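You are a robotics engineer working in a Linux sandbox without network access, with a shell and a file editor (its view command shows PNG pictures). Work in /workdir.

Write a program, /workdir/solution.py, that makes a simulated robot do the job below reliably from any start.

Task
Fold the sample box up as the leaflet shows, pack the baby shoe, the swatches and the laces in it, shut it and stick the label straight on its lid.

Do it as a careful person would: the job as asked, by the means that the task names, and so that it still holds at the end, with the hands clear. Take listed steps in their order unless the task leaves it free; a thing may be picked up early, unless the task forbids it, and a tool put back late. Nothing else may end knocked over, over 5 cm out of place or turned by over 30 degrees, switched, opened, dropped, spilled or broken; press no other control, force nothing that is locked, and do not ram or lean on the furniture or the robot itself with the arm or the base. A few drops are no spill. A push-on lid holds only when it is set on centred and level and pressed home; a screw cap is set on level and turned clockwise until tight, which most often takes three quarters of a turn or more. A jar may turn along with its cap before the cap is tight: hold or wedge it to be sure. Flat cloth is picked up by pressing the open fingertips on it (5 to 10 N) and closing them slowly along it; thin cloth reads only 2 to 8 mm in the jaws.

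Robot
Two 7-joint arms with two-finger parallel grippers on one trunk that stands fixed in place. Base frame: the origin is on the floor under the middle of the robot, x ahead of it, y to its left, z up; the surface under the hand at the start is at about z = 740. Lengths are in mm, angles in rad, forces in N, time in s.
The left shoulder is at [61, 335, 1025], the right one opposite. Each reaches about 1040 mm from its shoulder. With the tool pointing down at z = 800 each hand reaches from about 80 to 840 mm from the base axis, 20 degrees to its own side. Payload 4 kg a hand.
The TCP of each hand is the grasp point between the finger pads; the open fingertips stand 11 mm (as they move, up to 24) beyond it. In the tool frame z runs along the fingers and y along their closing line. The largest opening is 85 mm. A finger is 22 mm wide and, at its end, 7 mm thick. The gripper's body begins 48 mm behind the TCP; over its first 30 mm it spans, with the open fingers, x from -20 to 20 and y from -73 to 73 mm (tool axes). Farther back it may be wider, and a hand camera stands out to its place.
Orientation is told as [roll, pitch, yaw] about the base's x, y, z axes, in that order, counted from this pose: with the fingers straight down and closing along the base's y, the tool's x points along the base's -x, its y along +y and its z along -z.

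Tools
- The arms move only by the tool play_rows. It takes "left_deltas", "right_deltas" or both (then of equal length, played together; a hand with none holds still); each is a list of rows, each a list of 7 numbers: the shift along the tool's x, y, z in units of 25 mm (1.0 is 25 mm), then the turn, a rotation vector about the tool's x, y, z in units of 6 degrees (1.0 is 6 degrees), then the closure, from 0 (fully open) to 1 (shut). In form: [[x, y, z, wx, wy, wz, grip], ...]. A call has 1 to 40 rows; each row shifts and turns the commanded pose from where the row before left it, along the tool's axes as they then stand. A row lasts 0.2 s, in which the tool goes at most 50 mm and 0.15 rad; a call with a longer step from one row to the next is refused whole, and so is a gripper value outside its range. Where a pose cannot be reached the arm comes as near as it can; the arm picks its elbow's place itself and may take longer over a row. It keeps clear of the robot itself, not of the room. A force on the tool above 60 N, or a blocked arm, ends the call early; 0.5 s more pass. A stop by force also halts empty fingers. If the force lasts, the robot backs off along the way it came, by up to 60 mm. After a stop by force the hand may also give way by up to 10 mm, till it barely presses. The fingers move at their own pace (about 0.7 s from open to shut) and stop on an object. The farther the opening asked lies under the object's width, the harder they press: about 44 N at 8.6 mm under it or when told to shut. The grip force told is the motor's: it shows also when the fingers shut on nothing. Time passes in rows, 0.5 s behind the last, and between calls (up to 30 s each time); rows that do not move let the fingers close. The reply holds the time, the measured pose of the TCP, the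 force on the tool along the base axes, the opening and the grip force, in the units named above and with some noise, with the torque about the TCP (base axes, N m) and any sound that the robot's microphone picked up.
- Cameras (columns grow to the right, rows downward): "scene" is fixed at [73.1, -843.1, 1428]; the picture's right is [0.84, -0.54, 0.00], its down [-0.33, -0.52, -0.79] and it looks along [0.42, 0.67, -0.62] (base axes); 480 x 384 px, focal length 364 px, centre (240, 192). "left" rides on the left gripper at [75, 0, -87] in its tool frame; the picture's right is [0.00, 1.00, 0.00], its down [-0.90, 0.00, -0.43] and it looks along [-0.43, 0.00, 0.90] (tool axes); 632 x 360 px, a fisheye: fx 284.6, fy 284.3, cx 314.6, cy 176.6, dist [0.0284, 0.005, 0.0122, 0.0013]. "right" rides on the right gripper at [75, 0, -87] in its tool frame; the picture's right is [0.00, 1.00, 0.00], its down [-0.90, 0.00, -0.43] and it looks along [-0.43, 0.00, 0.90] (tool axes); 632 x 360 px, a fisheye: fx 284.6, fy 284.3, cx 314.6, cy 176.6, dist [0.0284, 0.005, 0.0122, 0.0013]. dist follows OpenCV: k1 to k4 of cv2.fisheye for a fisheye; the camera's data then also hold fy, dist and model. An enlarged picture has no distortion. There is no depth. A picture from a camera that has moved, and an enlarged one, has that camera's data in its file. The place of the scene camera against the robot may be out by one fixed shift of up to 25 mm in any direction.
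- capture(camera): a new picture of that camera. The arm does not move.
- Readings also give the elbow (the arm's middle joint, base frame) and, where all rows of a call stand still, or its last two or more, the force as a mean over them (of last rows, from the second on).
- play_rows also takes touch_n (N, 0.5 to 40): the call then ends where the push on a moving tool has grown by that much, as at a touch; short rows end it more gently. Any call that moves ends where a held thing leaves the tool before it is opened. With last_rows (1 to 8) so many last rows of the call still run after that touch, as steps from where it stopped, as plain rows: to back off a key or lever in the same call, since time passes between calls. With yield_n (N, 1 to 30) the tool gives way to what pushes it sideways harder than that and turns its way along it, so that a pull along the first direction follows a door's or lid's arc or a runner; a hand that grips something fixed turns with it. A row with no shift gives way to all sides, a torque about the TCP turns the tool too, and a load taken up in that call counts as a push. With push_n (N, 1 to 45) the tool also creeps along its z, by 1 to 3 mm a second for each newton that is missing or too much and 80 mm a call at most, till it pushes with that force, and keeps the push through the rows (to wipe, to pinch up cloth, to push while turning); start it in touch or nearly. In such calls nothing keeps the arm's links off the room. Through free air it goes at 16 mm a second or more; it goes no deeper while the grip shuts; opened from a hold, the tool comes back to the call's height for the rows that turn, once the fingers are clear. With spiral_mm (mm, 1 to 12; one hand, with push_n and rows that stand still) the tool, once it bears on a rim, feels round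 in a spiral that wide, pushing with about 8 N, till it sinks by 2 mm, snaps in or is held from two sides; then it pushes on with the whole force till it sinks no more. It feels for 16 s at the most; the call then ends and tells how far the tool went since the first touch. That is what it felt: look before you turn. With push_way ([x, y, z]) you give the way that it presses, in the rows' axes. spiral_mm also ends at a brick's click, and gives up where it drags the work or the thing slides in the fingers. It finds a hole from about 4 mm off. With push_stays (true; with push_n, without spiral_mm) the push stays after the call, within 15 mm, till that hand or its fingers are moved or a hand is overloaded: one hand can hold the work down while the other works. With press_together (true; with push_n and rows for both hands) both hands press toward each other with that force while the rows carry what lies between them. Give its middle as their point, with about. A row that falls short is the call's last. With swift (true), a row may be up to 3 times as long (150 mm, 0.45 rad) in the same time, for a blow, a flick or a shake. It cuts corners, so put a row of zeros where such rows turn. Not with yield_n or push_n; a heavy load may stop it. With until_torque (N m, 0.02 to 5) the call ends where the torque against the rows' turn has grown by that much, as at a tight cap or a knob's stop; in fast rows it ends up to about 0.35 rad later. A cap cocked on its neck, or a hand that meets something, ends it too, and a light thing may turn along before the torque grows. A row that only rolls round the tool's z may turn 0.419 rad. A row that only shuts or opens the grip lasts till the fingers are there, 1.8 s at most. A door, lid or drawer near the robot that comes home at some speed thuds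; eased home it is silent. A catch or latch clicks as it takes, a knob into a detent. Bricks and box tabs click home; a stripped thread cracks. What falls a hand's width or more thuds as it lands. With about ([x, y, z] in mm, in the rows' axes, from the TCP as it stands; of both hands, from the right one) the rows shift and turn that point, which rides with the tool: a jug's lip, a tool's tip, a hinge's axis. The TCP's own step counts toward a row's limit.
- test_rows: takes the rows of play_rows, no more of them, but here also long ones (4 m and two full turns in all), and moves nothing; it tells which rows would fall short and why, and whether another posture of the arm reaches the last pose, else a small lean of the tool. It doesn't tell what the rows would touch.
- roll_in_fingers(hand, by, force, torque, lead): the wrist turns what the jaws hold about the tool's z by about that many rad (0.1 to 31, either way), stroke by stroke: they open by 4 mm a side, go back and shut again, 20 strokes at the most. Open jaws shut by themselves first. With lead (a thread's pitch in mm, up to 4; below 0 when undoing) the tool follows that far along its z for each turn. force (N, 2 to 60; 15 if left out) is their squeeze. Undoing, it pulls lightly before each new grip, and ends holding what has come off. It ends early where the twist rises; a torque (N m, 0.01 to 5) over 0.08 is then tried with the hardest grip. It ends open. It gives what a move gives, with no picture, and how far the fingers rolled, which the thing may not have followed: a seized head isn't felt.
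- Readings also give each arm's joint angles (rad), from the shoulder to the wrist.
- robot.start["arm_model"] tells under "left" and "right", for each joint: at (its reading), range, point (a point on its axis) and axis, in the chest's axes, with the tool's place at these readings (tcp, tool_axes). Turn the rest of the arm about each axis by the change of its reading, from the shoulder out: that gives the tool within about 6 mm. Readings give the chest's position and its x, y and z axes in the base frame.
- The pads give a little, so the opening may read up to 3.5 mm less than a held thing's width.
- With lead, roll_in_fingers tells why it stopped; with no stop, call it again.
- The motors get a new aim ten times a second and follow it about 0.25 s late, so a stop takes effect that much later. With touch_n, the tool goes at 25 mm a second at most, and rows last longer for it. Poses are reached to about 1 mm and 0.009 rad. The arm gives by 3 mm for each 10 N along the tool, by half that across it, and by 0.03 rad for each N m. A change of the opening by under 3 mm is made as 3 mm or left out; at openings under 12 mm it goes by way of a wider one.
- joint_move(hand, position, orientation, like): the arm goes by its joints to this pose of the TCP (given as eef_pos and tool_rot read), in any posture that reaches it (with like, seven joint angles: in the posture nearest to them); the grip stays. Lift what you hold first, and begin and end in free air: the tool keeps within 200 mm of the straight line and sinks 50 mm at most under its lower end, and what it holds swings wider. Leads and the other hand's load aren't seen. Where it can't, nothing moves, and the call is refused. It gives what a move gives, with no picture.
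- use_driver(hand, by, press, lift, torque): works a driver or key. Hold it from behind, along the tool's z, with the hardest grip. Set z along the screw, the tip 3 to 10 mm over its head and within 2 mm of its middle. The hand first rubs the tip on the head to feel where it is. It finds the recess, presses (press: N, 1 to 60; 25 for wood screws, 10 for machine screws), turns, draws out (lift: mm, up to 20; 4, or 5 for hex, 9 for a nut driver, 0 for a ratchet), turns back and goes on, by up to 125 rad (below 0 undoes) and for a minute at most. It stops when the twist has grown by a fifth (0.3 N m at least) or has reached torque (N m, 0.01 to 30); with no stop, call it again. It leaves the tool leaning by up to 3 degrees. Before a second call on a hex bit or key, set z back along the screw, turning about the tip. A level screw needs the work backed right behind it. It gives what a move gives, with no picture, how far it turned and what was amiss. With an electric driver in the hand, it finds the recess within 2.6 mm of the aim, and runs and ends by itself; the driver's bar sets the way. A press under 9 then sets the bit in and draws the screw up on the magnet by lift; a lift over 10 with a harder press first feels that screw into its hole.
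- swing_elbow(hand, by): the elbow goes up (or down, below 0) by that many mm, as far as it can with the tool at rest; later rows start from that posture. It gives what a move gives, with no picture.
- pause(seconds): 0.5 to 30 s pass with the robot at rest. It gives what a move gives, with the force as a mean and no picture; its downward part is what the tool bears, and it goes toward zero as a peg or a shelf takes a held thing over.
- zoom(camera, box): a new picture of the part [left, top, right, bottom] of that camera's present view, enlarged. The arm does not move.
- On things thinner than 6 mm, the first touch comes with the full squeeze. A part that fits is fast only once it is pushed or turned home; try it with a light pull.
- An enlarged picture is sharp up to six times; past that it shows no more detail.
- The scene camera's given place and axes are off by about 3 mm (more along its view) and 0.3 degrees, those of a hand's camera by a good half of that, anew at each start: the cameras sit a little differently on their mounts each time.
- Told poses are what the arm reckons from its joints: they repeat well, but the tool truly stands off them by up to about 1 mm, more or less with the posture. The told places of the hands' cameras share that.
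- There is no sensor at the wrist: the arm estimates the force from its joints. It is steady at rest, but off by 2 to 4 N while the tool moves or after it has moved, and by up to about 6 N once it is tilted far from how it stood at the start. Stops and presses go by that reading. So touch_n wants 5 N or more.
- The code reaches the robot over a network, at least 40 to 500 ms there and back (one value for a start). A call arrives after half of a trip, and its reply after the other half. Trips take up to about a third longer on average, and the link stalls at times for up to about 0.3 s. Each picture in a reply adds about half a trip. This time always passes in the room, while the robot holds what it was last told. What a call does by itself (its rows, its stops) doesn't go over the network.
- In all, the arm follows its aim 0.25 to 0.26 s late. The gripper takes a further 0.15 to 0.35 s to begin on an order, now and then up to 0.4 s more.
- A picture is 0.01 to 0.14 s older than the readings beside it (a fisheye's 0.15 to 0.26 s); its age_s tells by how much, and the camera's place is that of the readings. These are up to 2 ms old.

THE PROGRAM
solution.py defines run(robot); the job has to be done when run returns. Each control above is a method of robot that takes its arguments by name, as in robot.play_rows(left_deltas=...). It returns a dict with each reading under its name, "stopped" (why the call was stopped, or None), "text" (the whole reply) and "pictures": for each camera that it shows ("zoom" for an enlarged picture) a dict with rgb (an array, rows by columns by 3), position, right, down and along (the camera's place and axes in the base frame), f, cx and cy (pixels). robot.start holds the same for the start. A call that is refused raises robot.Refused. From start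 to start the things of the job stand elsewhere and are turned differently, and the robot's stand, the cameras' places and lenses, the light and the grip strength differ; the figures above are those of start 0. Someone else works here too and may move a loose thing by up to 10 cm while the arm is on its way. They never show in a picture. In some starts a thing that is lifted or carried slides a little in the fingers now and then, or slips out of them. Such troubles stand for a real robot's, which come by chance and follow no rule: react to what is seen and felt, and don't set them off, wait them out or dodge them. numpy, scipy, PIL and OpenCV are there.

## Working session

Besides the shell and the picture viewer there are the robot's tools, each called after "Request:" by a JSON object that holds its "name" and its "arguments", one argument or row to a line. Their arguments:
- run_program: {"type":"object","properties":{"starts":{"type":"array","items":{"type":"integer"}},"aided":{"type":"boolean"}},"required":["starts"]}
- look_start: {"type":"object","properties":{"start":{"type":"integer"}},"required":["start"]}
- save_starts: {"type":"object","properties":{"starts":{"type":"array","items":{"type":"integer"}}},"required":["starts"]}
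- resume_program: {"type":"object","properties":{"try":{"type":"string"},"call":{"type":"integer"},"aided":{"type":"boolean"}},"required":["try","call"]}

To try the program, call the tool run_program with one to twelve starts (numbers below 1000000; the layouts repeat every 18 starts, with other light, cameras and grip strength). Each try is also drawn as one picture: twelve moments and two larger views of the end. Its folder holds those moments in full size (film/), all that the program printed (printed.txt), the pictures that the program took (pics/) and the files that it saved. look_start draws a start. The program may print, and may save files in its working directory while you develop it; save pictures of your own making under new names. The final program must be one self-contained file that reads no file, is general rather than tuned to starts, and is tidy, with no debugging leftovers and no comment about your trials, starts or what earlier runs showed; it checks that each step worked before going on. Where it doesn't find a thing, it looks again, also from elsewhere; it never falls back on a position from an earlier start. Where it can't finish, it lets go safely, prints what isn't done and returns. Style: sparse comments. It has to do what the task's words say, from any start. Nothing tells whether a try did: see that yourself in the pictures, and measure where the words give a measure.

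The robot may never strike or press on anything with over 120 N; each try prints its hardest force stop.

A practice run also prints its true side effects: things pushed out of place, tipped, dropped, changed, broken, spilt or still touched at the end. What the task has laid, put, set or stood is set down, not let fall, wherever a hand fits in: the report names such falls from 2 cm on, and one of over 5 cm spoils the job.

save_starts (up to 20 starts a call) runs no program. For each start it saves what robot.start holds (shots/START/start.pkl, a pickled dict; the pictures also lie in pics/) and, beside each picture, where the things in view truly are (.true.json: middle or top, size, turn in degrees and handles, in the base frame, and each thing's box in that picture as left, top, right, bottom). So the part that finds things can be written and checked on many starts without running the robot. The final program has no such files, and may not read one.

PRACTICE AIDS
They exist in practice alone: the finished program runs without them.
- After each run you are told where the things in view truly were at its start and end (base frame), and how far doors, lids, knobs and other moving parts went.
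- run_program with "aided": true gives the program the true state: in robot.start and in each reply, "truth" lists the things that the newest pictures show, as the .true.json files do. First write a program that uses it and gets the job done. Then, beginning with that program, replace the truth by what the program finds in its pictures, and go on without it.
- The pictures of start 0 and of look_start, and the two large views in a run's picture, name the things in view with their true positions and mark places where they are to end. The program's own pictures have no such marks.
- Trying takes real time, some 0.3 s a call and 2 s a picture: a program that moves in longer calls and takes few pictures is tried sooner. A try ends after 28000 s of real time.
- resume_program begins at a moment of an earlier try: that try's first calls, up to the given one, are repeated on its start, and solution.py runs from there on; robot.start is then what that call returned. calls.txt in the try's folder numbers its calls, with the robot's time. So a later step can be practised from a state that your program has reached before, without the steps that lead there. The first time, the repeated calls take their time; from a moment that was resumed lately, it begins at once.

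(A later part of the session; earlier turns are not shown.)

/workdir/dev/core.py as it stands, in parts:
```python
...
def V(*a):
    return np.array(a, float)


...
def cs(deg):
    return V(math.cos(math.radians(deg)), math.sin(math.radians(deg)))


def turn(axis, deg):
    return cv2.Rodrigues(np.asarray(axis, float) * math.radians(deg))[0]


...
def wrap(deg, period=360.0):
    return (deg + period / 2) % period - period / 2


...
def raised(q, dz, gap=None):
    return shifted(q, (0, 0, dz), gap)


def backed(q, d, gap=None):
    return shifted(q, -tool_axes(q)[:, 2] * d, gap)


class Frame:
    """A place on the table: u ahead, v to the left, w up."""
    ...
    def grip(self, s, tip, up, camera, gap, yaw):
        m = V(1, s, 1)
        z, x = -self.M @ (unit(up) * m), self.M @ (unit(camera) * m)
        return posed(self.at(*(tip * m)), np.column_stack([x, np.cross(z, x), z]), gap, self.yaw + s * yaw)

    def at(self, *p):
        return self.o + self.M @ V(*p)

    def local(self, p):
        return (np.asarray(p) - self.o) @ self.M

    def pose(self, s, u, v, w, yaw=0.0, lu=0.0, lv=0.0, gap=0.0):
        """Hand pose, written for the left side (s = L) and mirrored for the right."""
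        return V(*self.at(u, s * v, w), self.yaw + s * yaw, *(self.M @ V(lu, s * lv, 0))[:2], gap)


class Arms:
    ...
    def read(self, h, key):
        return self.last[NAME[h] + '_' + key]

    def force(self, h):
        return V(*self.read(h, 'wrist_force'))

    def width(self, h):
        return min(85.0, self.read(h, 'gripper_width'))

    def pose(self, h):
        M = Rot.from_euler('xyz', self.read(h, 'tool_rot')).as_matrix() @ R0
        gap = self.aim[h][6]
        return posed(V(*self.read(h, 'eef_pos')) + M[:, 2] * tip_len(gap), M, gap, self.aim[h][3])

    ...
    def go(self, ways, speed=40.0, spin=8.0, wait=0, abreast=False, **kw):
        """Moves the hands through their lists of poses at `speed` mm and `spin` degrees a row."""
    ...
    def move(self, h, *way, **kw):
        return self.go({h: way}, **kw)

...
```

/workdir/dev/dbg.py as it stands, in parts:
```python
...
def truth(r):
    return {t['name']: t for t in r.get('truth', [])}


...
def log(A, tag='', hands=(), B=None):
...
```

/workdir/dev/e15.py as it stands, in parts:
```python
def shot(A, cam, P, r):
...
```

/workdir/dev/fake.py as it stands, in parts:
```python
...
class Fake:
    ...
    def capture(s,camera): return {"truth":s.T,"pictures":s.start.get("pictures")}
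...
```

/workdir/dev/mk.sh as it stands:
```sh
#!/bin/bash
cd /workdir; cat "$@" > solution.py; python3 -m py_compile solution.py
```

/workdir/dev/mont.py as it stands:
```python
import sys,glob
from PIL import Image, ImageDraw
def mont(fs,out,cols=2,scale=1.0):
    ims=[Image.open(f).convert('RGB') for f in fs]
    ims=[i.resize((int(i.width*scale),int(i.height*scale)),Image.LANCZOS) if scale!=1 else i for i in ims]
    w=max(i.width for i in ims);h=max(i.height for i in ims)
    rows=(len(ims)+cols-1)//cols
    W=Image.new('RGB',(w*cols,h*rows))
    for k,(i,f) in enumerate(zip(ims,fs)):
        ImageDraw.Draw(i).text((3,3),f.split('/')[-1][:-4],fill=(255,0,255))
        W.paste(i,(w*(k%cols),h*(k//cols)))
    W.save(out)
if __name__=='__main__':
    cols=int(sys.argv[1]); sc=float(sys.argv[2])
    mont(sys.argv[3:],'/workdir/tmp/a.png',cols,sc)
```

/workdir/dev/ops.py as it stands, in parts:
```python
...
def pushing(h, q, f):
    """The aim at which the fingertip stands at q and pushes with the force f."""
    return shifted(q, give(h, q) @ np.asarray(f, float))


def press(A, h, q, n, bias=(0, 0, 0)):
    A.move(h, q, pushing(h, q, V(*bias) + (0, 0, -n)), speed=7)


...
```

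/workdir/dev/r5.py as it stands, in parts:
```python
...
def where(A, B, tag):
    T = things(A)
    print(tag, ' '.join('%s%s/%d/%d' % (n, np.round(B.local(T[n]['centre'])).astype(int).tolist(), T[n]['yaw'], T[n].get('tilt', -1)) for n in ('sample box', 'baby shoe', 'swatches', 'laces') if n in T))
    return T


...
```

```bash
cd /workdir; python3 - <<'EOF'
s=open('dev/e15.py').read()
head=s[:s.index('def run')]
open('dev/e16.py','w').write(head+'''
def lgrip(G, psi, u, v, w, slope=0.0, roll=0.0, gap=0.0):
    M = turn((1, 0, 0), roll) @ turn((0, 1, 0), slope)
    c, s = cs(psi)
    return G.grip(L, V(u, v, w), M @ V(-c, s, 0), M @ V(s, c, 0), gap, 220)


def run(robot):
    A = Arms(robot)
    T = {}
    for cam in ('left', 'right', 'scene'):
        T.update(truth(robot.capture(camera=cam)))
    G = Frame(*T['label']['centre'][:2], wrap(T['label']['yaw'] + 90))
    kind = {141: 'straight', 299: 'roll', 143: 'slope', 88: 'both'}[int(robot.start['pictures']['scene']['position'][0])]
    psi = 60
    u = -29 - 11 * cs(psi)[1] - 2
    P = lambda du=0.0, dv=0.0, dw=0.0, slope=0.0, roll=0.0, gap=0.0: lgrip(G, psi, u + du, 38 + dv, 75.2 + dw, slope, roll, gap)
    A.go({L: [raised(backed(P(gap=18), 50), 150), backed(P(dw=90, gap=18), 50)], R: [G.pose(R, -140, 60, 110, 90, -45, 20, 85)]})
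    A.move(L, backed(P(gap=18), 50))
    A.move(L, P(gap=18), speed=15)
    A.move(L, P(), wait=3)
    f0 = A.force(L)
    shot(A, 'right', G.at(0, 0, 80), 80)
    seq = {
        'straight': [(0, 0, d, 0, 0) for d in np.arange(2, 30, 2)],
        'roll': [(0, -d * d / 100, d, 0, math.degrees(math.asin(d / 45))) for d in np.arange(2, 30, 2)],
        'slope': [(17 * (1 - cs(min(60, 3 * d))[0]), 0, d, min(60, 3 * d), 0) for d in np.arange(2, 34, 2)],
        'both': [(17 * (1 - cs(min(30, 2 * d))[0]), -d * d / 100, d, min(30, 2 * d), math.degrees(math.asin(d / 45))) for d in np.arange(2, 30, 2)],
    }[kind]
    print(kind)
    for i, q in enumerate(seq):
        A.move(L, P(*q), speed=2, spin=4, wait=2)
        T = truth(A.last)
        t, f = T.get('label'), T.get('label feeder')
        print(q[2], (G.local(A.aim[L][:3]) - G.local(A.pose(L)[:3])).round().astype(int), ((A.force(L) - f0) @ G.M).round().astype(int), 'w%.0f' % A.width(L), t and (t['tilt'], t['foot_top_z'][1] - 815), f and (f['tilt'], f['centre'][2] - 777))
        if i % 3 == 2:
            shot(A, 'right', G.at(0, 0, 80), 80)
''')
EOF
dev/mk.sh dev/core.py dev/cam.py dev/dbg.py dev/ops.py dev/label.py dev/e16.py
```

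```text
(no output)
```

Request:
{"name": "run_program", "arguments": {
  "starts": [14,32,50,68],
  "aided": true
}}

```text
start 14: the program ran to its end; ended at 38 s after 31 calls; force stops 0; side effects: size label is still touched; picture: runs/039_start14/film.png
truly, at the start (base frame, mm): sample box middle [499.0, 31.0, 741.0], turned -87.0 degrees; baby shoe middle [430.0, -272.0, 762.0], turned 92.0 degrees; sample box inside top [503.0, 31.0, 743.0], turned -87.0 degrees; swatches middle [657.0, -300.0, 748.0], turned 6.0 degrees; laces middle [415.0, 345.0, 749.0], turned -164.0 degrees; label middle [535.0, 404.0, 815.0], turned -80.0 degrees; sample box left inner wall middle [487.0, 232.0, 741.0], turned to 0.0 degrees (shut 90.0, open 0.0); label feeder middle [571.0, 410.0, 777.0], turned -80.0 degrees; sample box left wall top middle [489.0, 195.0, 741.0], turned to 0.0 degrees (shut 90.0, open 0.0); sample box right inner wall middle [511.0, -171.0, 741.0], turned to 0.0 degrees (shut 90.0, open 0.0); sample box right wall top middle [509.0, -134.0, 741.0], turned to 0.0 degrees (shut 90.0, open 0.0); sample box right outer wall middle [506.0, -97.0, 741.0], turned to 0.0 degrees (shut 90.0, open 0.0); sample box left outer wall middle [491.0, 158.0, 741.0], turned to 0.0 degrees (shut 90.0, open 0.0); sample box left back ear middle [588.0, 155.0, 741.0], turned to 0.0 degrees (shut 90.0, open 0.0); sample box right back ear middle [602.0, -82.0, 741.0], turned to 0.0 degrees (shut 90.0, open 0.0); sample box right front ear middle [409.0, -94.0, 741.0], turned to -0.0 degrees (shut 90.0, open 0.0)
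truly, at the end (base frame, mm): sample box middle [499.0, 31.0, 741.0], turned -87.0 degrees; baby shoe middle [430.0, -272.0, 762.0], turned 92.0 degrees; sample box inside top [503.0, 31.0, 743.0], turned -87.0 degrees; swatches middle [657.0, -300.0, 748.0], turned 6.0 degrees; laces middle [415.0, 345.0, 749.0], turned -164.0 degrees; label middle [533.0, 405.0, 833.0], turned -82.0 degrees; label feeder middle [571.0, 410.0, 777.0], turned -80.0 degrees; sample box left inner wall middle [487.0, 232.0, 741.0], turned to 0.0 degrees (shut 90.0, open 0.0); sample box left wall top middle [489.0, 195.0, 741.0], turned to 0.0 degrees (shut 90.0, open 0.0); sample box left front ear middle [395.0, 143.0, 741.0], turned to -0.0 degrees (shut 90.0, open 0.0); sample box left outer wall middle [491.0, 158.0, 741.0], turned to 0.0 degrees (shut 90.0, open 0.0); sample box left back ear middle [588.0, 155.0, 741.0], turned to 0.0 degrees (shut 90.0, open 0.0); sample box front wall middle [401.0, 25.0, 741.0], turned to 0.0 degrees (shut 90.0, open 0.0); sample box left lid wing middle [687.0, 150.0, 741.0], turned to 0.0 degrees (shut 90.0, open 0.0); sample box back wall middle [597.0, 36.0, 741.0], turned to -0.0 degrees (shut 90.0, open 0.0); sample box lid middle [693.0, 42.0, 741.0], turned to -0.0 degrees (shut 90.0, open 0.0)
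truly, parts that move: sample box left inner wall turns from 90 (shut) to 0 (open) degrees: 0 at the start, 0 to 0 on the way, 0 at the end; sample box left wall top turns from 90 (shut) to 0 (open) degrees: 0 at the start, 0 to 0 on the way, 0 at the end; sample box right inner wall turns from 90 (shut) to 0 (open) degrees: 0 at the start, 0 to 0 on the way, 0 at the end; sample box right wall top turns from 90 (shut) to 0 (open) degrees: 0 at the start, 0 to 0 on the way, 0 at the end; sample box right outer wall turns from 90 (shut) to 0 (open) degrees: 0 at the start, 0 to 0 on the way, 0 at the end; sample box left outer wall turns from 90 (shut) to 0 (open) degrees: 0 at the start, 0 to 0 on the way, 0 at the end; sample box left back ear turns from 90 (shut) to 0 (open) degrees: 0 at the start, 0 to 0 on the way, 0 at the end; sample box right back ear turns from 90 (shut) to 0 (open) degrees: 0 at the start, 0 to 0 on the way, 0 at the end
straight
2 [0 1 1] [ 0 -1 -4] w0 (0, 2.0) (0, 0.0)
4 [0 1 2] [-1 -2 -6] w1 (0, 3.0) (0, 0.0)
6 [0 1 2] [-1 -3 -7] w1 (0, 5.0) (0, 0.0)
8 [0 1 3] [-2 -4 -7] w2 (0, 7.0) (0, 0.0)
10 [0 2 3] [-2 -3 -7] w2 (0, 9.0) (0, 0.0)
12 [1 2 3] [-2 -3 -8] w3 (0, 11.0) (0, 0.0)
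14 [0 0 0] [ 1  1 -2] w0 (10, 18.0) (0, 0.0)
16 [0 0 0] [ 2  0 -2] w0 (12, 20.0) (0, 0.0)
18 [0 0 0] [ 1  0 -3] w0 (13, 23.0) (0, 0.0)
20 [0 0 0] [ 2  1 -3] w0 (14, 26.0) (0, 0.0)
22 [0 0 0] [ 1  1 -2] w0 (15, 29.0) (0, 0.0)
24 [0 0 0] [ 1  1 -3] w0 (17, 31.0) (0, 0.0)
26 [0 0 0] [ 1  0 -2] w0 (18, 34.0) (0, 0.0)
28 [0 0 0] [ 1  0 -4] w0 (19, 36.0) (0, 0.0)

start 32: the program ran to its end; ended at 35 s after 31 calls; force stops 0; side effects: size label is still touched; picture: runs/039_start32/film.png
truly, at the start (base frame, mm): sample box middle [499.0, 31.0, 741.0], turned -87.0 degrees; baby shoe middle [430.0, -272.0, 762.0], turned 92.0 degrees; sample box inside top [503.0, 31.0, 743.0], turned -87.0 degrees; swatches middle [657.0, -300.0, 748.0], turned 6.0 degrees; laces middle [415.0, 345.0, 749.0], turned -164.0 degrees; label middle [535.0, 404.0, 815.0], turned -80.0 degrees; sample box right inner wall middle [511.0, -171.0, 741.0], turned to 0.0 degrees (shut 90.0, open 0.0); sample box right wall top middle [509.0, -134.0, 741.0], turned to 0.0 degrees (shut 90.0, open 0.0); sample box right outer wall middle [506.0, -97.0, 741.0], turned to 0.0 degrees (shut 90.0, open 0.0); sample box right front ear middle [409.0, -94.0, 741.0], turned to -0.0 degrees (shut 90.0, open 0.0); sample box right back ear middle [602.0, -82.0, 741.0], turned to 0.0 degrees (shut 90.0, open 0.0); football boot middle [533.0, -408.0, 775.0], turned 90.0 degrees; sample box left front ear middle [395.0, 143.0, 741.0], turned to -0.0 degrees (shut 90.0, open 0.0); sample box left wall top middle [489.0, 195.0, 741.0], turned to 0.0 degrees (shut 90.0, open 0.0); sample box left outer wall middle [491.0, 158.0, 741.0], turned to 0.0 degrees (shut 90.0, open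 0.0); sample box left inner wall middle [487.0, 232.0, 741.0], turned to 0.0 degrees (shut 90.0, open 0.0)
truly, at the end (base frame, mm): sample box middle [499.0, 31.0, 741.0], turned -87.0 degrees; baby shoe middle [430.0, -272.0, 762.0], turned 92.0 degrees; sample box inside top [503.0, 31.0, 743.0], turned -87.0 degrees; swatches middle [657.0, -300.0, 748.0], turned 6.0 degrees; laces middle [415.0, 345.0, 749.0], turned -164.0 degrees; label middle [536.0, 398.0, 833.0], turned -80.0 degrees; label feeder middle [571.0, 410.0, 777.0], turned -80.0 degrees; sample box left inner wall middle [487.0, 232.0, 741.0], turned to 0.0 degrees (shut 90.0, open 0.0); sample box left wall top middle [489.0, 195.0, 741.0], turned to 0.0 degrees (shut 90.0, open 0.0); sample box left front ear middle [395.0, 143.0, 741.0], turned to -0.0 degrees (shut 90.0, open 0.0); sample box left outer wall middle [491.0, 158.0, 741.0], turned to 0.0 degrees (shut 90.0, open 0.0); sample box left back ear middle [588.0, 155.0, 741.0], turned to 0.0 degrees (shut 90.0, open 0.0); sample box front wall middle [401.0, 25.0, 741.0], turned to 0.0 degrees (shut 90.0, open 0.0); sample box left lid wing middle [687.0, 150.0, 741.0], turned to 0.0 degrees (shut 90.0, open 0.0); sample box back wall middle [597.0, 36.0, 741.0], turned to -0.0 degrees (shut 90.0, open 0.0); sample box lid middle [693.0, 42.0, 741.0], turned to -0.0 degrees (shut 90.0, open 0.0)
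truly, parts that move: sample box right inner wall turns from 90 (shut) to 0 (open) degrees: 0 at the start, 0 to 0 on the way, 0 at the end; sample box right wall top turns from 90 (shut) to 0 (open) degrees: 0 at the start, 0 to 0 on the way, 0 at the end; sample box right outer wall turns from 90 (shut) to 0 (open) degrees: 0 at the start, 0 to 0 on the way, 0 at the end; sample box right front ear turns from 90 (shut) to 0 (open) degrees: -0 at the start, -0 to -0 on the way, -0 at the end; sample box right back ear turns from 90 (shut) to 0 (open) degrees: 0 at the start, 0 to 0 on the way, 0 at the end; sample box left front ear turns from 90 (shut) to 0 (open) degrees: -0 at the start, -0 to -0 on the way, -0 at the end; sample box left wall top turns from 90 (shut) to 0 (open) degrees: 0 at the start, 0 to 0 on the way, 0 at the end; sample box left outer wall turns from 90 (shut) to 0 (open) degrees: 0 at the start, 0 to 0 on the way, 0 at the end
roll
2 [0 1 0] [ 0 -1 -3] w0 (0, 3.0) (0, 0.0)
4 [0 0 0] [-1  0 -2] w0 (4, 6.0) (0, 0.0)
6 [0 1 0] [-1  0 -2] w0 (5, 8.0) (0, 0.0)
8 [0 0 0] [ 0  0 -1] w0 (7, 11.0) (0, 0.0)
10 [0 0 0] [-1  0 -1] w0 (9, 13.0) (0, 0.0)
12 [0 0 0] [-1 -1 -2] w0 (11, 16.0) (0, 0.0)
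14 [0 0 0] [-1 -2 -3] w0 (13, 19.0) (0, 0.0)
16 [0 0 0] [-1 -1 -3] w0 (14, 21.0) (0, 0.0)
18 [0 0 0] [-1 -1 -3] w0 (17, 24.0) (0, 0.0)
20 [ 0  1 -1] [-2 -1 -3] w0 (14, 27.0) (0, 0.0)
22 [0 1 0] [-2 -1 -3] w0 (15, 29.0) (0, 0.0)
24 [ 0  1 -1] [-1 -2 -1] w0 (17, 32.0) (0, 0.0)
26 [1 0 0] [-1 -2 -3] w0 (18, 34.0) (0, 0.0)
28 [ 0  0 -1] [-1 -2 -3] w0 (20, 37.0) (0, 0.0)

start 50: the program ran to its end; ended at 36 s after 35 calls; force stops 0; side effects: size label is still touched; picture: runs/039_start50/film.png
truly, at the start (base frame, mm): sample box middle [499.0, 31.0, 741.0], turned -87.0 degrees; baby shoe middle [430.0, -272.0, 762.0], turned 92.0 degrees; sample box inside top [503.0, 31.0, 743.0], turned -87.0 degrees; swatches middle [657.0, -300.0, 748.0], turned 6.0 degrees; laces middle [415.0, 345.0, 749.0], turned -164.0 degrees; label middle [535.0, 404.0, 815.0], turned -80.0 degrees; sample box left inner wall middle [487.0, 232.0, 741.0], turned to 0.0 degrees (shut 90.0, open 0.0); sample box right wall top middle [509.0, -134.0, 741.0], turned to 0.0 degrees (shut 90.0, open 0.0); sample box right inner wall middle [511.0, -171.0, 741.0], turned to 0.0 degrees (shut 90.0, open 0.0); sample box left wall top middle [489.0, 195.0, 741.0], turned to 0.0 degrees (shut 90.0, open 0.0); sample box right outer wall middle [506.0, -97.0, 741.0], turned to 0.0 degrees (shut 90.0, open 0.0); sample box left outer wall middle [491.0, 158.0, 741.0], turned to 0.0 degrees (shut 90.0, open 0.0); sample box right back ear middle [602.0, -82.0, 741.0], turned to 0.0 degrees (shut 90.0, open 0.0); label feeder middle [571.0, 410.0, 777.0], turned -80.0 degrees; sample box right front ear middle [409.0, -94.0, 741.0], turned to -0.0 degrees (shut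 90.0, open 0.0); sample box left front ear middle [395.0, 143.0, 741.0], turned to -0.0 degrees (shut 90.0, open 0.0)
truly, at the end (base frame, mm): sample box middle [499.0, 31.0, 741.0], turned -87.0 degrees; baby shoe middle [430.0, -272.0, 762.0], turned 92.0 degrees; sample box inside top [503.0, 31.0, 743.0], turned -87.0 degrees; swatches middle [657.0, -300.0, 748.0], turned 6.0 degrees; laces middle [415.0, 345.0, 749.0], turned -164.0 degrees; label middle [534.0, 403.0, 834.0], turned -81.0 degrees; label feeder middle [571.0, 410.0, 777.0], turned -80.0 degrees; sample box left inner wall middle [487.0, 232.0, 741.0], turned to 0.0 degrees (shut 90.0, open 0.0); sample box left wall top middle [489.0, 195.0, 741.0], turned to 0.0 degrees (shut 90.0, open 0.0); sample box left front ear middle [395.0, 143.0, 741.0], turned to -0.0 degrees (shut 90.0, open 0.0); sample box left outer wall middle [491.0, 158.0, 741.0], turned to 0.0 degrees (shut 90.0, open 0.0); sample box left back ear middle [588.0, 155.0, 741.0], turned to 0.0 degrees (shut 90.0, open 0.0); sample box front wall middle [401.0, 25.0, 741.0], turned to 0.0 degrees (shut 90.0, open 0.0); sample box left lid wing middle [687.0, 150.0, 741.0], turned to 0.0 degrees (shut 90.0, open 0.0); sample box back wall middle [597.0, 36.0, 741.0], turned to -0.0 degrees (shut 90.0, open 0.0); sample box lid middle [693.0, 42.0, 741.0], turned to -0.0 degrees (shut 90.0, open 0.0)
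truly, parts that move: sample box left inner wall turns from 90 (shut) to 0 (open) degrees: 0 at the start, 0 to 0 on the way, 0 at the end; sample box right wall top turns from 90 (shut) to 0 (open) degrees: 0 at the start, 0 to 0 on the way, 0 at the end; sample box right inner wall turns from 90 (shut) to 0 (open) degrees: 0 at the start, 0 to 0 on the way, 0 at the end; sample box left wall top turns from 90 (shut) to 0 (open) degrees: 0 at the start, 0 to 0 on the way, 0 at the end; sample box right outer wall turns from 90 (shut) to 0 (open) degrees: 0 at the start, 0 to 0 on the way, 0 at the end; sample box left outer wall turns from 90 (shut) to 0 (open) degrees: 0 at the start, 0 to 0 on the way, 0 at the end; sample box right back ear turns from 90 (shut) to 0 (open) degrees: 0 at the start, 0 to 0 on the way, 0 at the end; sample box right front ear turns from 90 (shut) to 0 (open) degrees: -0 at the start, -0 to -0 on the way, -0 at the end
slope
2 [-1  1  0] [3 0 0] w0 (0, 4.0) (0, 0.0)
4 [-1  1 -1] [ 2 -1  1] w0 (0, 7.0) (0, 0.0)
6 [-1  1 -1] [ 1 -1  2] w0 (0, 10.0) (0, 0.0)
8 [-1  1 -2] [2 0 3] w0 (0, 13.0) (0, 0.0)
10 [-1  0 -2] [2 0 4] w0 (0, 16.0) (0, 0.0)
12 [-2  1 -2] [1 0 4] w0 (0, 18.0) (0, 0.0)
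14 [-2  1 -2] [ 2 -1  4] w0 (0, 21.0) (0, 0.0)
16 [-3  1 -2] [ 4 -2  2] w0 (0, 23.0) (0, 0.0)
18 [-3  1 -2] [ 5 -1  3] w0 (0, 25.0) (0, 0.0)
20 [-3  1 -1] [ 8 -1  1] w0 (0, 27.0) (0, 0.0)
22 [-3  1  1] [ 8 -2 -1] w0 (0, 27.0) (0, 0.0)
24 [-4  1  3] [10 -3 -5] w0 (0, 27.0) (0, 0.0)
26 [-4  1  4] [11 -5 -9] w0 (0, 28.0) (0, 0.0)
28 [0 0 0] [ 1 -1  0] w0 (11, 34.0) (0, 0.0)
30 [0 0 0] [1 0 0] w0 (13, 36.0) (0, 0.0)
32 [0 0 0] [0 0 0] w0 (14, 38.0) (0, 0.0)

start 68: the program ran to its end; ended at 41 s after 31 calls; force stops 0; side effects: size label is still touched; picture: runs/039_start68/film.png
truly, at the start (base frame, mm): sample box middle [499.0, 31.0, 741.0], turned -87.0 degrees; baby shoe middle [430.0, -272.0, 762.0], turned 92.0 degrees; sample box inside top [503.0, 31.0, 743.0], turned -87.0 degrees; swatches middle [657.0, -300.0, 748.0], turned 6.0 degrees; laces middle [415.0, 345.0, 749.0], turned -164.0 degrees; label middle [535.0, 404.0, 815.0], turned -80.0 degrees; sample box right inner wall middle [511.0, -171.0, 741.0], turned to 0.0 degrees (shut 90.0, open 0.0); sample box right wall top middle [509.0, -134.0, 741.0], turned to 0.0 degrees (shut 90.0, open 0.0); sample box right outer wall middle [506.0, -97.0, 741.0], turned to 0.0 degrees (shut 90.0, open 0.0); sample box left wall top middle [489.0, 195.0, 741.0], turned to 0.0 degrees (shut 90.0, open 0.0); sample box left inner wall middle [487.0, 232.0, 741.0], turned to 0.0 degrees (shut 90.0, open 0.0); sample box left outer wall middle [491.0, 158.0, 741.0], turned to 0.0 degrees (shut 90.0, open 0.0); sample box right back ear middle [602.0, -82.0, 741.0], turned to 0.0 degrees (shut 90.0, open 0.0); sample box right front ear middle [409.0, -94.0, 741.0], turned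 to -0.0 degrees (shut 90.0, open 0.0); sample box left back ear middle [588.0, 155.0, 741.0], turned to 0.0 degrees (shut 90.0, open 0.0); sample box left front ear middle [395.0, 143.0, 741.0], turned to -0.0 degrees (shut 90.0, open 0.0)
truly, at the end (base frame, mm): sample box middle [499.0, 31.0, 741.0], turned -87.0 degrees; baby shoe middle [430.0, -272.0, 762.0], turned 92.0 degrees; sample box inside top [503.0, 31.0, 743.0], turned -87.0 degrees; swatches middle [657.0, -300.0, 748.0], turned 6.0 degrees; laces middle [415.0, 345.0, 749.0], turned -164.0 degrees; label middle [536.0, 404.0, 834.0], turned -81.0 degrees; label feeder middle [571.0, 410.0, 777.0], turned -80.0 degrees; sample box left inner wall middle [487.0, 232.0, 741.0], turned to 0.0 degrees (shut 90.0, open 0.0); sample box left wall top middle [489.0, 195.0, 741.0], turned to 0.0 degrees (shut 90.0, open 0.0); sample box left front ear middle [395.0, 143.0, 741.0], turned to -0.0 degrees (shut 90.0, open 0.0); sample box left outer wall middle [491.0, 158.0, 741.0], turned to 0.0 degrees (shut 90.0, open 0.0); sample box left back ear middle [588.0, 155.0, 741.0], turned to 0.0 degrees (shut 90.0, open 0.0); sample box front wall middle [401.0, 25.0, 741.0], turned to 0.0 degrees (shut 90.0, open 0.0); sample box left lid wing middle [687.0, 150.0, 741.0], turned to 0.0 degrees (shut 90.0, open 0.0); sample box back wall middle [597.0, 36.0, 741.0], turned to -0.0 degrees (shut 90.0, open 0.0); sample box lid middle [693.0, 42.0, 741.0], turned to -0.0 degrees (shut 90.0, open 0.0)
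truly, parts that move: sample box right inner wall turns from 90 (shut) to 0 (open) degrees: 0 at the start, 0 to 0 on the way, 0 at the end; sample box right wall top turns from 90 (shut) to 0 (open) degrees: 0 at the start, 0 to 0 on the way, 0 at the end; sample box right outer wall turns from 90 (shut) to 0 (open) degrees: 0 at the start, 0 to 0 on the way, 0 at the end; sample box left wall top turns from 90 (shut) to 0 (open) degrees: 0 at the start, 0 to 0 on the way, 0 at the end; sample box left inner wall turns from 90 (shut) to 0 (open) degrees: 0 at the start, 0 to 0 on the way, 0 at the end; sample box left outer wall turns from 90 (shut) to 0 (open) degrees: 0 at the start, 0 to 0 on the way, 0 at the end; sample box right back ear turns from 90 (shut) to 0 (open) degrees: 0 at the start, 0 to 0 on the way, 0 at the end; sample box right front ear turns from 90 (shut) to 0 (open) degrees: -0 at the start, -0 to -0 on the way, -0 at the end
both
2 [0 0 0] [1 0 0] w0 (0, 3.0) (0, 0.0)
4 [ 0  0 -1] [ 0 -1  0] w0 (0, 7.0) (0, 0.0)
6 [ 0  0 -1] [ 1 -2  1] w1 (0, 10.0) (0, 0.0)
8 [ 0  1 -1] [ 2 -2  1] w1 (0, 13.0) (0, 0.0)
10 [ 0  1 -2] [-1 -3  1] w1 (0, 17.0) (0, 0.0)
12 [ 0  1 -2] [ 1 -3  3] w1 (0, 20.0) (0, 0.0)
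14 [ 0  2 -2] [ 1 -3  2] w1 (0, 23.0) (0, 0.0)
16 [-1  2 -2] [ 3 -3  3] w1 (0, 25.0) (0, 0.0)
18 [-1  2 -1] [ 3 -4  0] w1 (0, 26.0) (0, 0.0)
20 [-1  2 -1] [ 2 -4 -1] w1 (1, 28.0) (0, 0.0)
22 [-1  3 -1] [ 2 -5 -1] w1 (4, 31.0) (0, 0.0)
24 [-1  0 -1] [ 0 -1  0] w0 (5, 34.0) (0, 0.0)
26 [0 0 0] [ 2 -1  0] w0 (6, 35.0) (0, 0.0)
28 [-1  0  0] [ 0 -2  0] w0 (9, 38.0) (0, 0.0)
```

```bash
cd /workdir; cat > dev/label.py <<'EOF'


# ---------------------------------------------------------------- label
LID = 68.6


def label_grip(G, psi, u, v, w, slope=0.0, roll=0.0, gap=0.0):
    """Jaws across the label's near left corner, coming in `psi` degrees from the left of straight ahead."""
    M = turn((1, 0, 0), roll) @ turn((0, 1, 0), slope)
    c, s = cs(psi)
    return G.grip(L, V(u, v, w), M @ V(-c, s, 0), M @ V(s, c, 0), gap, 220)


def reach(h, q):
    return np.linalg.norm(backed(q, 333)[:3] - (60, h * 332, 1025))


def label_angle(G):
    return next((psi for psi in range(80, 25, -5) if reach(L, label_grip(G, psi, -40, 38, 75)) < 640), 25)


def fetch_label(A, G, psi):
    u = -31 - 11 * cs(psi)[1]
    P = lambda dw=0.0, gap=0.0: label_grip(G, psi, u, 38, 75.2 + dw, gap=gap)
    peeled = lambda d: label_grip(G, psi, u, 38 - d * d / 100, 75.2 + d, 0, math.degrees(math.asin(d / 45)))
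    A.move(L, backed(P(90, 18), 50), backed(P(0, 18), 50))
    A.move(L, P(0, 18), speed=15)
    A.move(L, P(), wait=3)
    log(A, 'pinch %s %s' % (np.degrees(A.read(L, 'joint angles')).round(), A.read(L, 'elbow')), [L], G)
    A.move(L, *map(peeled, (4, 8, 12, 16)), speed=1.5, wait=2)
    log(A, 'lift', [L], G)
    A.move(L, P(40), P(110), speed=10)
    log(A, 'up', [L], G)
    return u


def dab(A, q, n):
    return [raised(q, 5), pushing(R, q, (0, 0, -n)), pushing(R, q, (0, 0, -n)), raised(q, 5)]
EOF
python3 - <<'EOF'
s=open('/workdir/dev/e15.py').read()
head=s[:s.index('def run')]
open('/workdir/dev/r6.py','w').write(head+'''
def run(robot):
    A = Arms(robot)
    B = Frame(460, 12, 0)
    G = Frame(623, 323, -4)
    psi = label_angle(G)
    watch = B.pose(R, 0, 130, 170, 90, 0, 30, 40)
    A.go({R: [raised(A.aim[R], 40), watch], L: [B.pose(L, -20, 250, 200, 240, 0, 60, 18)]})
    u = fetch_label(A, G, psi)
    S = Frame(*B.at(2, -20, 0)[:2], B.yaw)

    def note(tag):
        t = shot(A, 'right', B.at(0, 0, LID + 10), 110)
        log(A, '%s %s %s' % (tag, 'label' in t and (np.round(S.local(t['label']['centre'])).astype(int).tolist(), t['label']['yaw'] + 90 - B.yaw, t['label']['tilt'], t['label']['foot_top_z']),
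                             'sample box lid' in t and t['sample box lid']['centre']), [L, R], S)

    S2 = Frame(*S.o[:2], S.yaw + 5)
    P = lambda du, w, slope=35, gap=0.0: label_grip(S2, psi, u + du, 38, LID + w, slope, 0, gap)
    A.move(L, P(10, 110, 0), speed=30)
    note('over')
    A.move(L, P(12, 70, 20), speed=20)
    note('hang')
    A.move(L, P(12, 52, 30), P(9, 38), P(6, 28), speed=6)
    note('laid')
    tack = lambda u, v: S.pose(R, u, -v, LID + 2.5, 90, 0, 15)
    A.move(R, raised(tack(34, -34), 30))
    A.move(R, *dab(A, tack(34, -34), 10), *dab(A, tack(34, 0), 10), *dab(A, tack(34, 36), 10), speed=6)
    A.move(R, raised(tack(34, 36), 30), watch)
    note('tacked')
    A.move(L, P(2, 28), speed=3, wait=2)
    note('pulled')
    A.move(L, P(6, 28), speed=3, wait=2)
    q = tack(12, 12)
    A.move(R, raised(q, 30), raised(q, 10))
    press(A, R, q, 15)
    note('held')
    A.move(L, P(6, 31, gap=10), wait=2)
    note('open')
    for d in (10, 20, 40):
        A.move(L, backed(P(6, 31, gap=10), d), speed=3, wait=1)
        note('back %d' % d)
    A.move(L, backed(P(6, 31, gap=10), 120))
    A.move(R, raised(q, 30), watch)
    note('free')
    way = [p for v in (-38, -13, 13, 38) for u in (14, 0, -14) for p in dab(A, S.pose(R, u, -v, LID, 90, gap=40), 12)]
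    A.move(R, raised(way[0], 30))
    A.move(R, *way, speed=10)
    A.move(R, raised(way[-1], 30), watch)
    note('end')
''')
EOF
dev/mk.sh dev/core.py dev/cam.py dev/dbg.py dev/ops.py dev/label.py dev/r6.py
```

```text
(no output)
```

Request:
{"name": "resume_program", "arguments": {
  "try": "036_start12",
  "call": 201,
  "aided": true
}}

```text
start 12: the program ran to its end; ended at 386 s after 51 calls; force stops 0; side effects: none; picture: runs/040_start12/film.png
truly, at the start (base frame, mm): sample box middle [532.0, 60.0, 741.0], turned -81.0 degrees; baby shoe middle [625.0, -255.0, 762.0], turned -11.0 degrees; sample box inside top [536.0, 60.0, 743.0], turned -81.0 degrees; swatches middle [333.0, -173.0, 748.0], turned 163.0 degrees; laces middle [340.0, 398.0, 749.0], turned -23.0 degrees; label middle [623.0, 323.0, 815.0], turned -94.0 degrees; label feeder middle [660.0, 321.0, 777.0], turned -94.0 degrees; sample box left inner wall middle [500.0, 259.0, 741.0], turned to 0.0 degrees (shut 90.0, open 0.0); sample box left wall top middle [506.0, 222.0, 741.0], turned to 0.0 degrees (shut 90.0, open 0.0); sample box left outer wall middle [512.0, 186.0, 741.0], turned to 0.0 degrees (shut 90.0, open 0.0); sample box right wall top middle [559.0, -103.0, 741.0], turned to 0.0 degrees (shut 90.0, open 0.0); sample box left back ear middle [609.0, 192.0, 741.0], turned to 0.0 degrees (shut 90.0, open 0.0); sample box right inner wall middle [565.0, -139.0, 741.0], turned to 0.0 degrees (shut 90.0, open 0.0); sample box right outer wall middle [553.0, -66.0, 741.0], turned to 0.0 degrees (shut 90.0, open 0.0); sample box right front ear middle [456.0, -73.0, 741.0], turned to -0.0 degrees (shut 90.0, open 0.0); sample box right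 back ear middle [647.0, -42.0, 741.0], turned to 0.0 degrees (shut 90.0, open 0.0)
truly, at the end (base frame, mm): sample box middle [461.0, 16.0, 741.0], turned -90.0 degrees; baby shoe middle [625.0, -255.0, 762.0], turned -11.0 degrees; sample box inside top [465.0, 16.0, 743.0], turned -90.0 degrees; swatches middle [333.0, -173.0, 748.0], turned 163.0 degrees; laces middle [340.0, 398.0, 749.0], turned -23.0 degrees; label middle [457.0, -9.0, 809.0], turned -85.0 degrees; sample box left wall top middle [461.0, 106.0, 810.0], turned to 87.5 degrees (shut 90.0, open 0.0); sample box left front ear middle [426.0, 107.0, 774.0], turned to 89.6 degrees (shut 90.0, open 0.0); sample box left outer wall middle [461.0, 110.0, 776.0], turned to 89.6 degrees (shut 90.0, open 0.0); sample box right wall top middle [460.0, -74.0, 810.0], turned to 85.4 degrees (shut 90.0, open 0.0); sample box left inner wall middle [461.0, 102.0, 776.0], turned to 91.9 degrees (shut 90.0, open 0.0); sample box left lid wing middle [462.0, 92.0, 782.0], turned to 103.1 degrees (shut 90.0, open 0.0); sample box right outer wall middle [460.0, -77.0, 776.0], turned to 89.6 degrees (shut 90.0, open 0.0); sample box right lid wing middle [461.0, -61.0, 782.0], turned to 101.5 degrees (shut 90.0, open 0.0); sample box right inner wall middle [460.0, -70.0, 777.0], turned to 94.0 degrees (shut 90.0, open 0.0); sample box right front ear middle [424.0, -74.0, 774.0], turned to 89.6 degrees (shut 90.0, open 0.0)
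truly, parts that move: sample box left inner wall turns from 90 (shut) to 0 (open) degrees: 0 at the start, 0 to 91.9 on the way, 91.9 at the end; sample box left wall top turns from 90 (shut) to 0 (open) degrees: 0 at the start, 0 to 87.9 on the way, 87.5 at the end; sample box left outer wall turns from 90 (shut) to 0 (open) degrees: 0 at the start, 0 to 89.6 on the way, 89.6 at the end; sample box right wall top turns from 90 (shut) to 0 (open) degrees: 0 at the start, 0 to 87 on the way, 85.4 at the end; sample box left back ear turns from 90 (shut) to 0 (open) degrees: 0 at the start, 0 to 89.6 on the way, 89.6 at the end; sample box right inner wall turns from 90 (shut) to 0 (open) degrees: 0 at the start, 0 to 94 on the way, 94 at the end; sample box right outer wall turns from 90 (shut) to 0 (open) degrees: 0 at the start, 0 to 89.6 on the way, 89.6 at the end; sample box right front ear turns from 90 (shut) to 0 (open) degrees: -0 at the start, -0 to 89.6 on the way, 89.6 at the end
pinch [-44.  84. -12.  64. -57.  98.  57.] [358.1, 624.1, 1073.0] t317 l[-40.8 38.4 75.8] d[-1 -0 -1] f[-3 -6 1] box460,17,741,0/0 F89 B91 Lid91 T89 RBe90 RO90 RT86 RI94 RW102
lift t322 l[-40.6 36.9 90.0] d[-1 -1 1] f[-1 -5 -1]
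up t325 l[-40.8 39.5 184.2] d[-1 -1 1] f[-3 -5 -1]
over ([5, 2, 166], 1.0, 23, [883.0, 928.0]) [461.0, 17.0, 807.0] t329 l[-34.3 36.5 179.0] d[-0 -1 -0] f[-4 -6 -1] r[-1.5 -109.4 169.8] d[-0 -1 0] f[1 0 0] w40 LFe90 LO90 LT88 LI92 LW103
hang ([1, 1, 115], -1.0, 37, [822.0, 887.0]) [461.0, 17.0, 807.0] t331 l[-32.9 36.2 138.9] d[0 -1 -0] f[-4 -5 -1] r[-1.5 -109.5 169.8] d[-0 -1 0] f[1 0 0] w40
laid ([0, -1, 86], 4.0, 14, [810.0, 841.0]) [461.0, 17.0, 807.0] t334 l[-39.5 35.1 98.4] d[1 -0 -2] f[-3 -5 3] r[-1.5 -109.5 169.9] d[-0 -1 0] f[1 0 0] w40
tacked ([0, 0, 85], 4.0, 13, [810.0, 840.0]) [461.0, 17.0, 807.0] t344 l[-39.7 35.8 97.5] d[1 -1 -1] f[-4 -5 2] r[-1.8 -109.2 170.3] d[-0 -1 -0] f[1 -0 1] w40 box461,17,741,0/0
pulled ([-3, 0, 85], 4.0, 12, [810.0, 839.0]) [461.0, 17.0, 807.0] t346 l[-42.5 35.5 96.4] d[-0 -1 0] f[-3 -5 -1] r[-1.8 -108.8 170.0] d[-0 -1 0] f[1 -0 1] w40
held ([0, 0, 84], 5.0, 22, [809.0, 839.0]) [463.0, 17.0, 807.0] t350 l[-39.7 35.9 96.4] d[1 -1 0] f[-3 -5 -1] r[12.4 13.0 72.6] d[-3 -3 -10] f[-0 0 20] box462,17,741,0/0
open ([-2, -1, 84], 5.0, 4, [809.0, 839.0]) [463.0, 17.0, 807.0] t352 l[-39.8 36.3 99.5] d[1 -2 0] f[-3 -5 -0] w10 r[12.4 13.0 72.2] d[-3 -3 -10] f[0 0 19]
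back 10 ([-3, -1, 75], 5.0, 4, [809.0, 820.0]) [463.0, 17.0, 807.0] t354 l[-42.4 45.3 101.3] d[1 -1 -0] f[-3 -7 -1] w10 r[12.4 13.0 72.2] d[-3 -3 -10] f[0 0 18]
back 20 ([-3, -1, 74], 5.0, 4, [809.0, 820.0]) [463.0, 17.0, 807.0] t356 l[-45.5 55.1 102.6] d[1 -1 0] f[-3 -7 -0] w10 r[12.4 13.0 72.2] d[-3 -3 -10] f[0 0 19]
back 40 ([-3, -1, 74], 5.0, 4, [809.0, 819.0]) [463.0, 17.0, 807.0] t358 l[-51.1 74.4 105.4] d[0 -2 0] f[-2 -7 -0] w10 r[12.5 13.0 72.2] d[-3 -3 -10] f[0 0 19]
free ([-4, -1, 69], 5.0, 2, [807.0, 811.0]) False t361 l[-74.5 149.5 117.5] d[0 -2 -0] f[-2 -5 -2] w10 r[-2.4 -109.5 170.6] d[0 -1 -1] f[2 -1 0] w40 box462,16,741,0/0
end ([-5, -1, 69], 5.0, 2, [807.0, 811.0]) False t385 l[-74.4 149.5 117.4] d[0 -2 0] f[-2 -5 -1] w10 r[-2.0 -109.9 170.4] d[-0 -0 -0] f[1 -0 0] w40 box461,16,741,0/0 RFe90
```

```bash
cd /workdir; P=runs/040_start12/pics; python3 dev/mont.py 4 0.5 $(ls $P/*zoom.png | sed -n '1,4p;6,7p;9p;11,12p'); ls $P/*zoom.png
```

```text
runs/040_start12/pics/249_zoom.png
runs/040_start12/pics/253_zoom.png
runs/040_start12/pics/256_zoom.png
runs/040_start12/pics/261_zoom.png
runs/040_start12/pics/264_zoom.png
runs/040_start12/pics/270_zoom.png
runs/040_start12/pics/273_zoom.png
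runs/040_start12/pics/276_zoom.png
runs/040_start12/pics/279_zoom.png
runs/040_start12/pics/282_zoom.png
runs/040_start12/pics/286_zoom.png
runs/040_start12/pics/294_zoom.png
```

View /workdir/tmp/a.png

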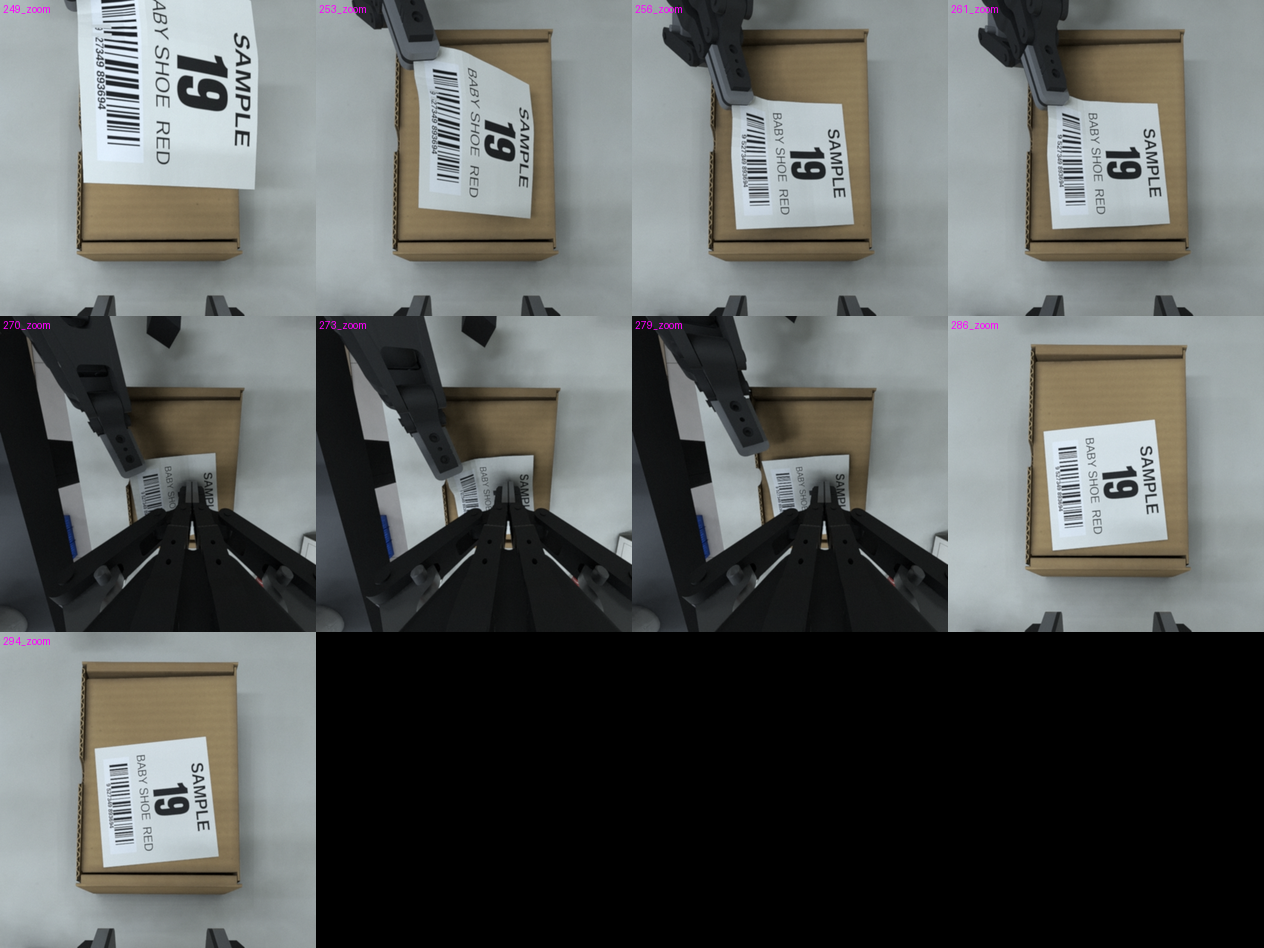

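View /workdir/runs/040_start12/film.png

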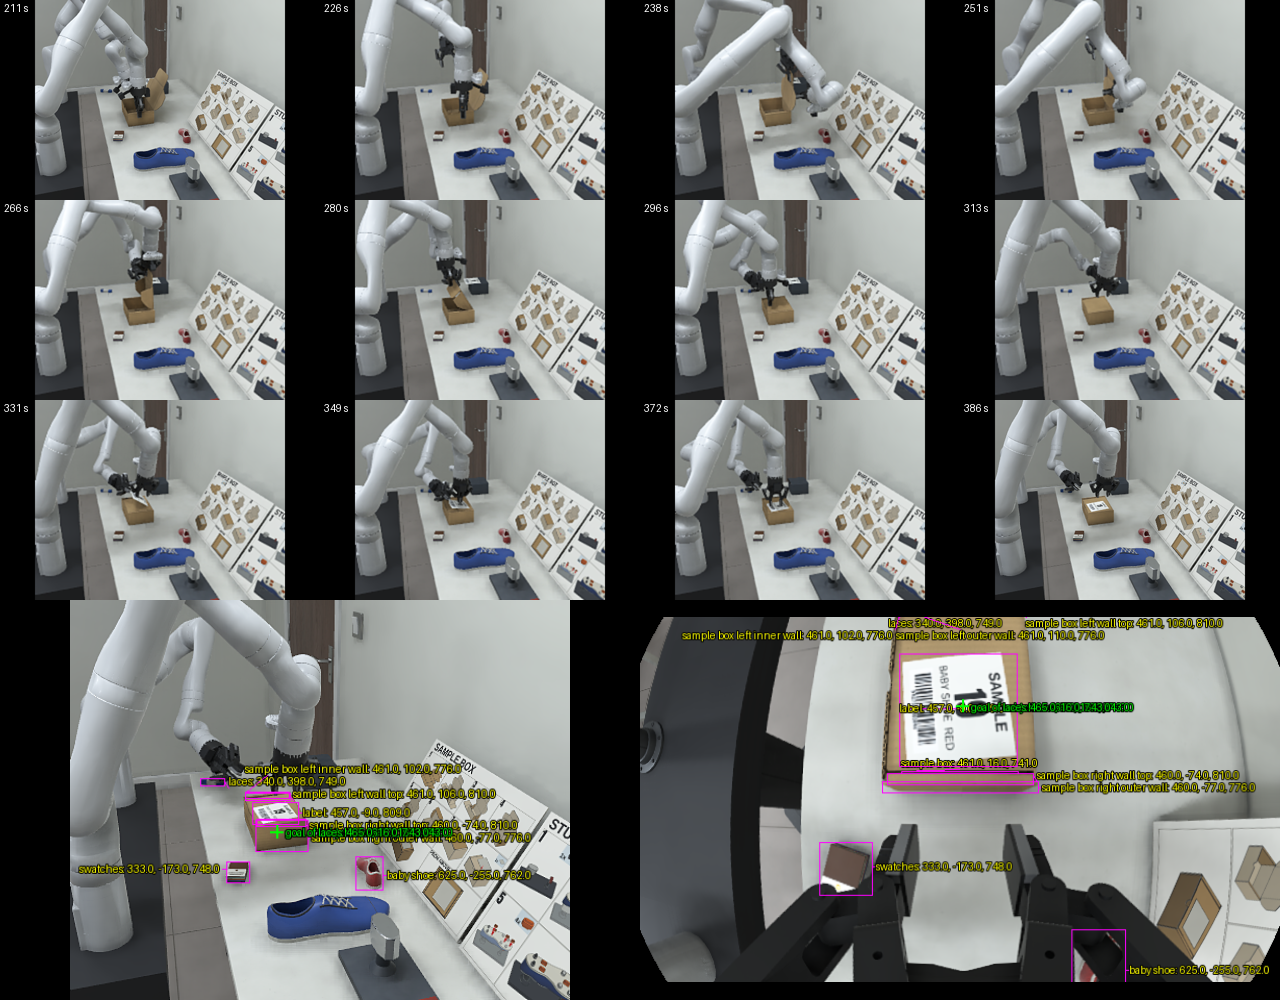

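```bash
cd /workdir; P=runs/040_start12/pics; python3 - <<'EOF'
import cv2,numpy as np
P='/workdir/runs/040_start12/pics/'
ims=[cv2.imread(P+n+'_zoom.png') for n in ('256','261','264')]
for im in ims:
    g=cv2.cvtColor(im,cv2.COLOR_BGR2HSV)
    m=(g[...,1]<50)
    for y in (230,330,430):
        row=m[y,250:480]; 
        # last white->card transition
        idx=np.where(row[:-1]&~row[1:])[0]
        print(y,idx+250,end=' | ')
    print()
EOF
python3 dev/mont.py 3 0.6 tmp/leaf.png; python3 -c "
import cv2;print(cv2.imread('/workdir/tmp/leaf.png').shape)"
```

```text
230 [422] | 330 [433] | 430 [442] | 
230 [421] | 330 [432] | 430 [442] | 
230 [415] | 330 [253 258 426] | 430 [436] | 
(1152, 1440, 3)
```

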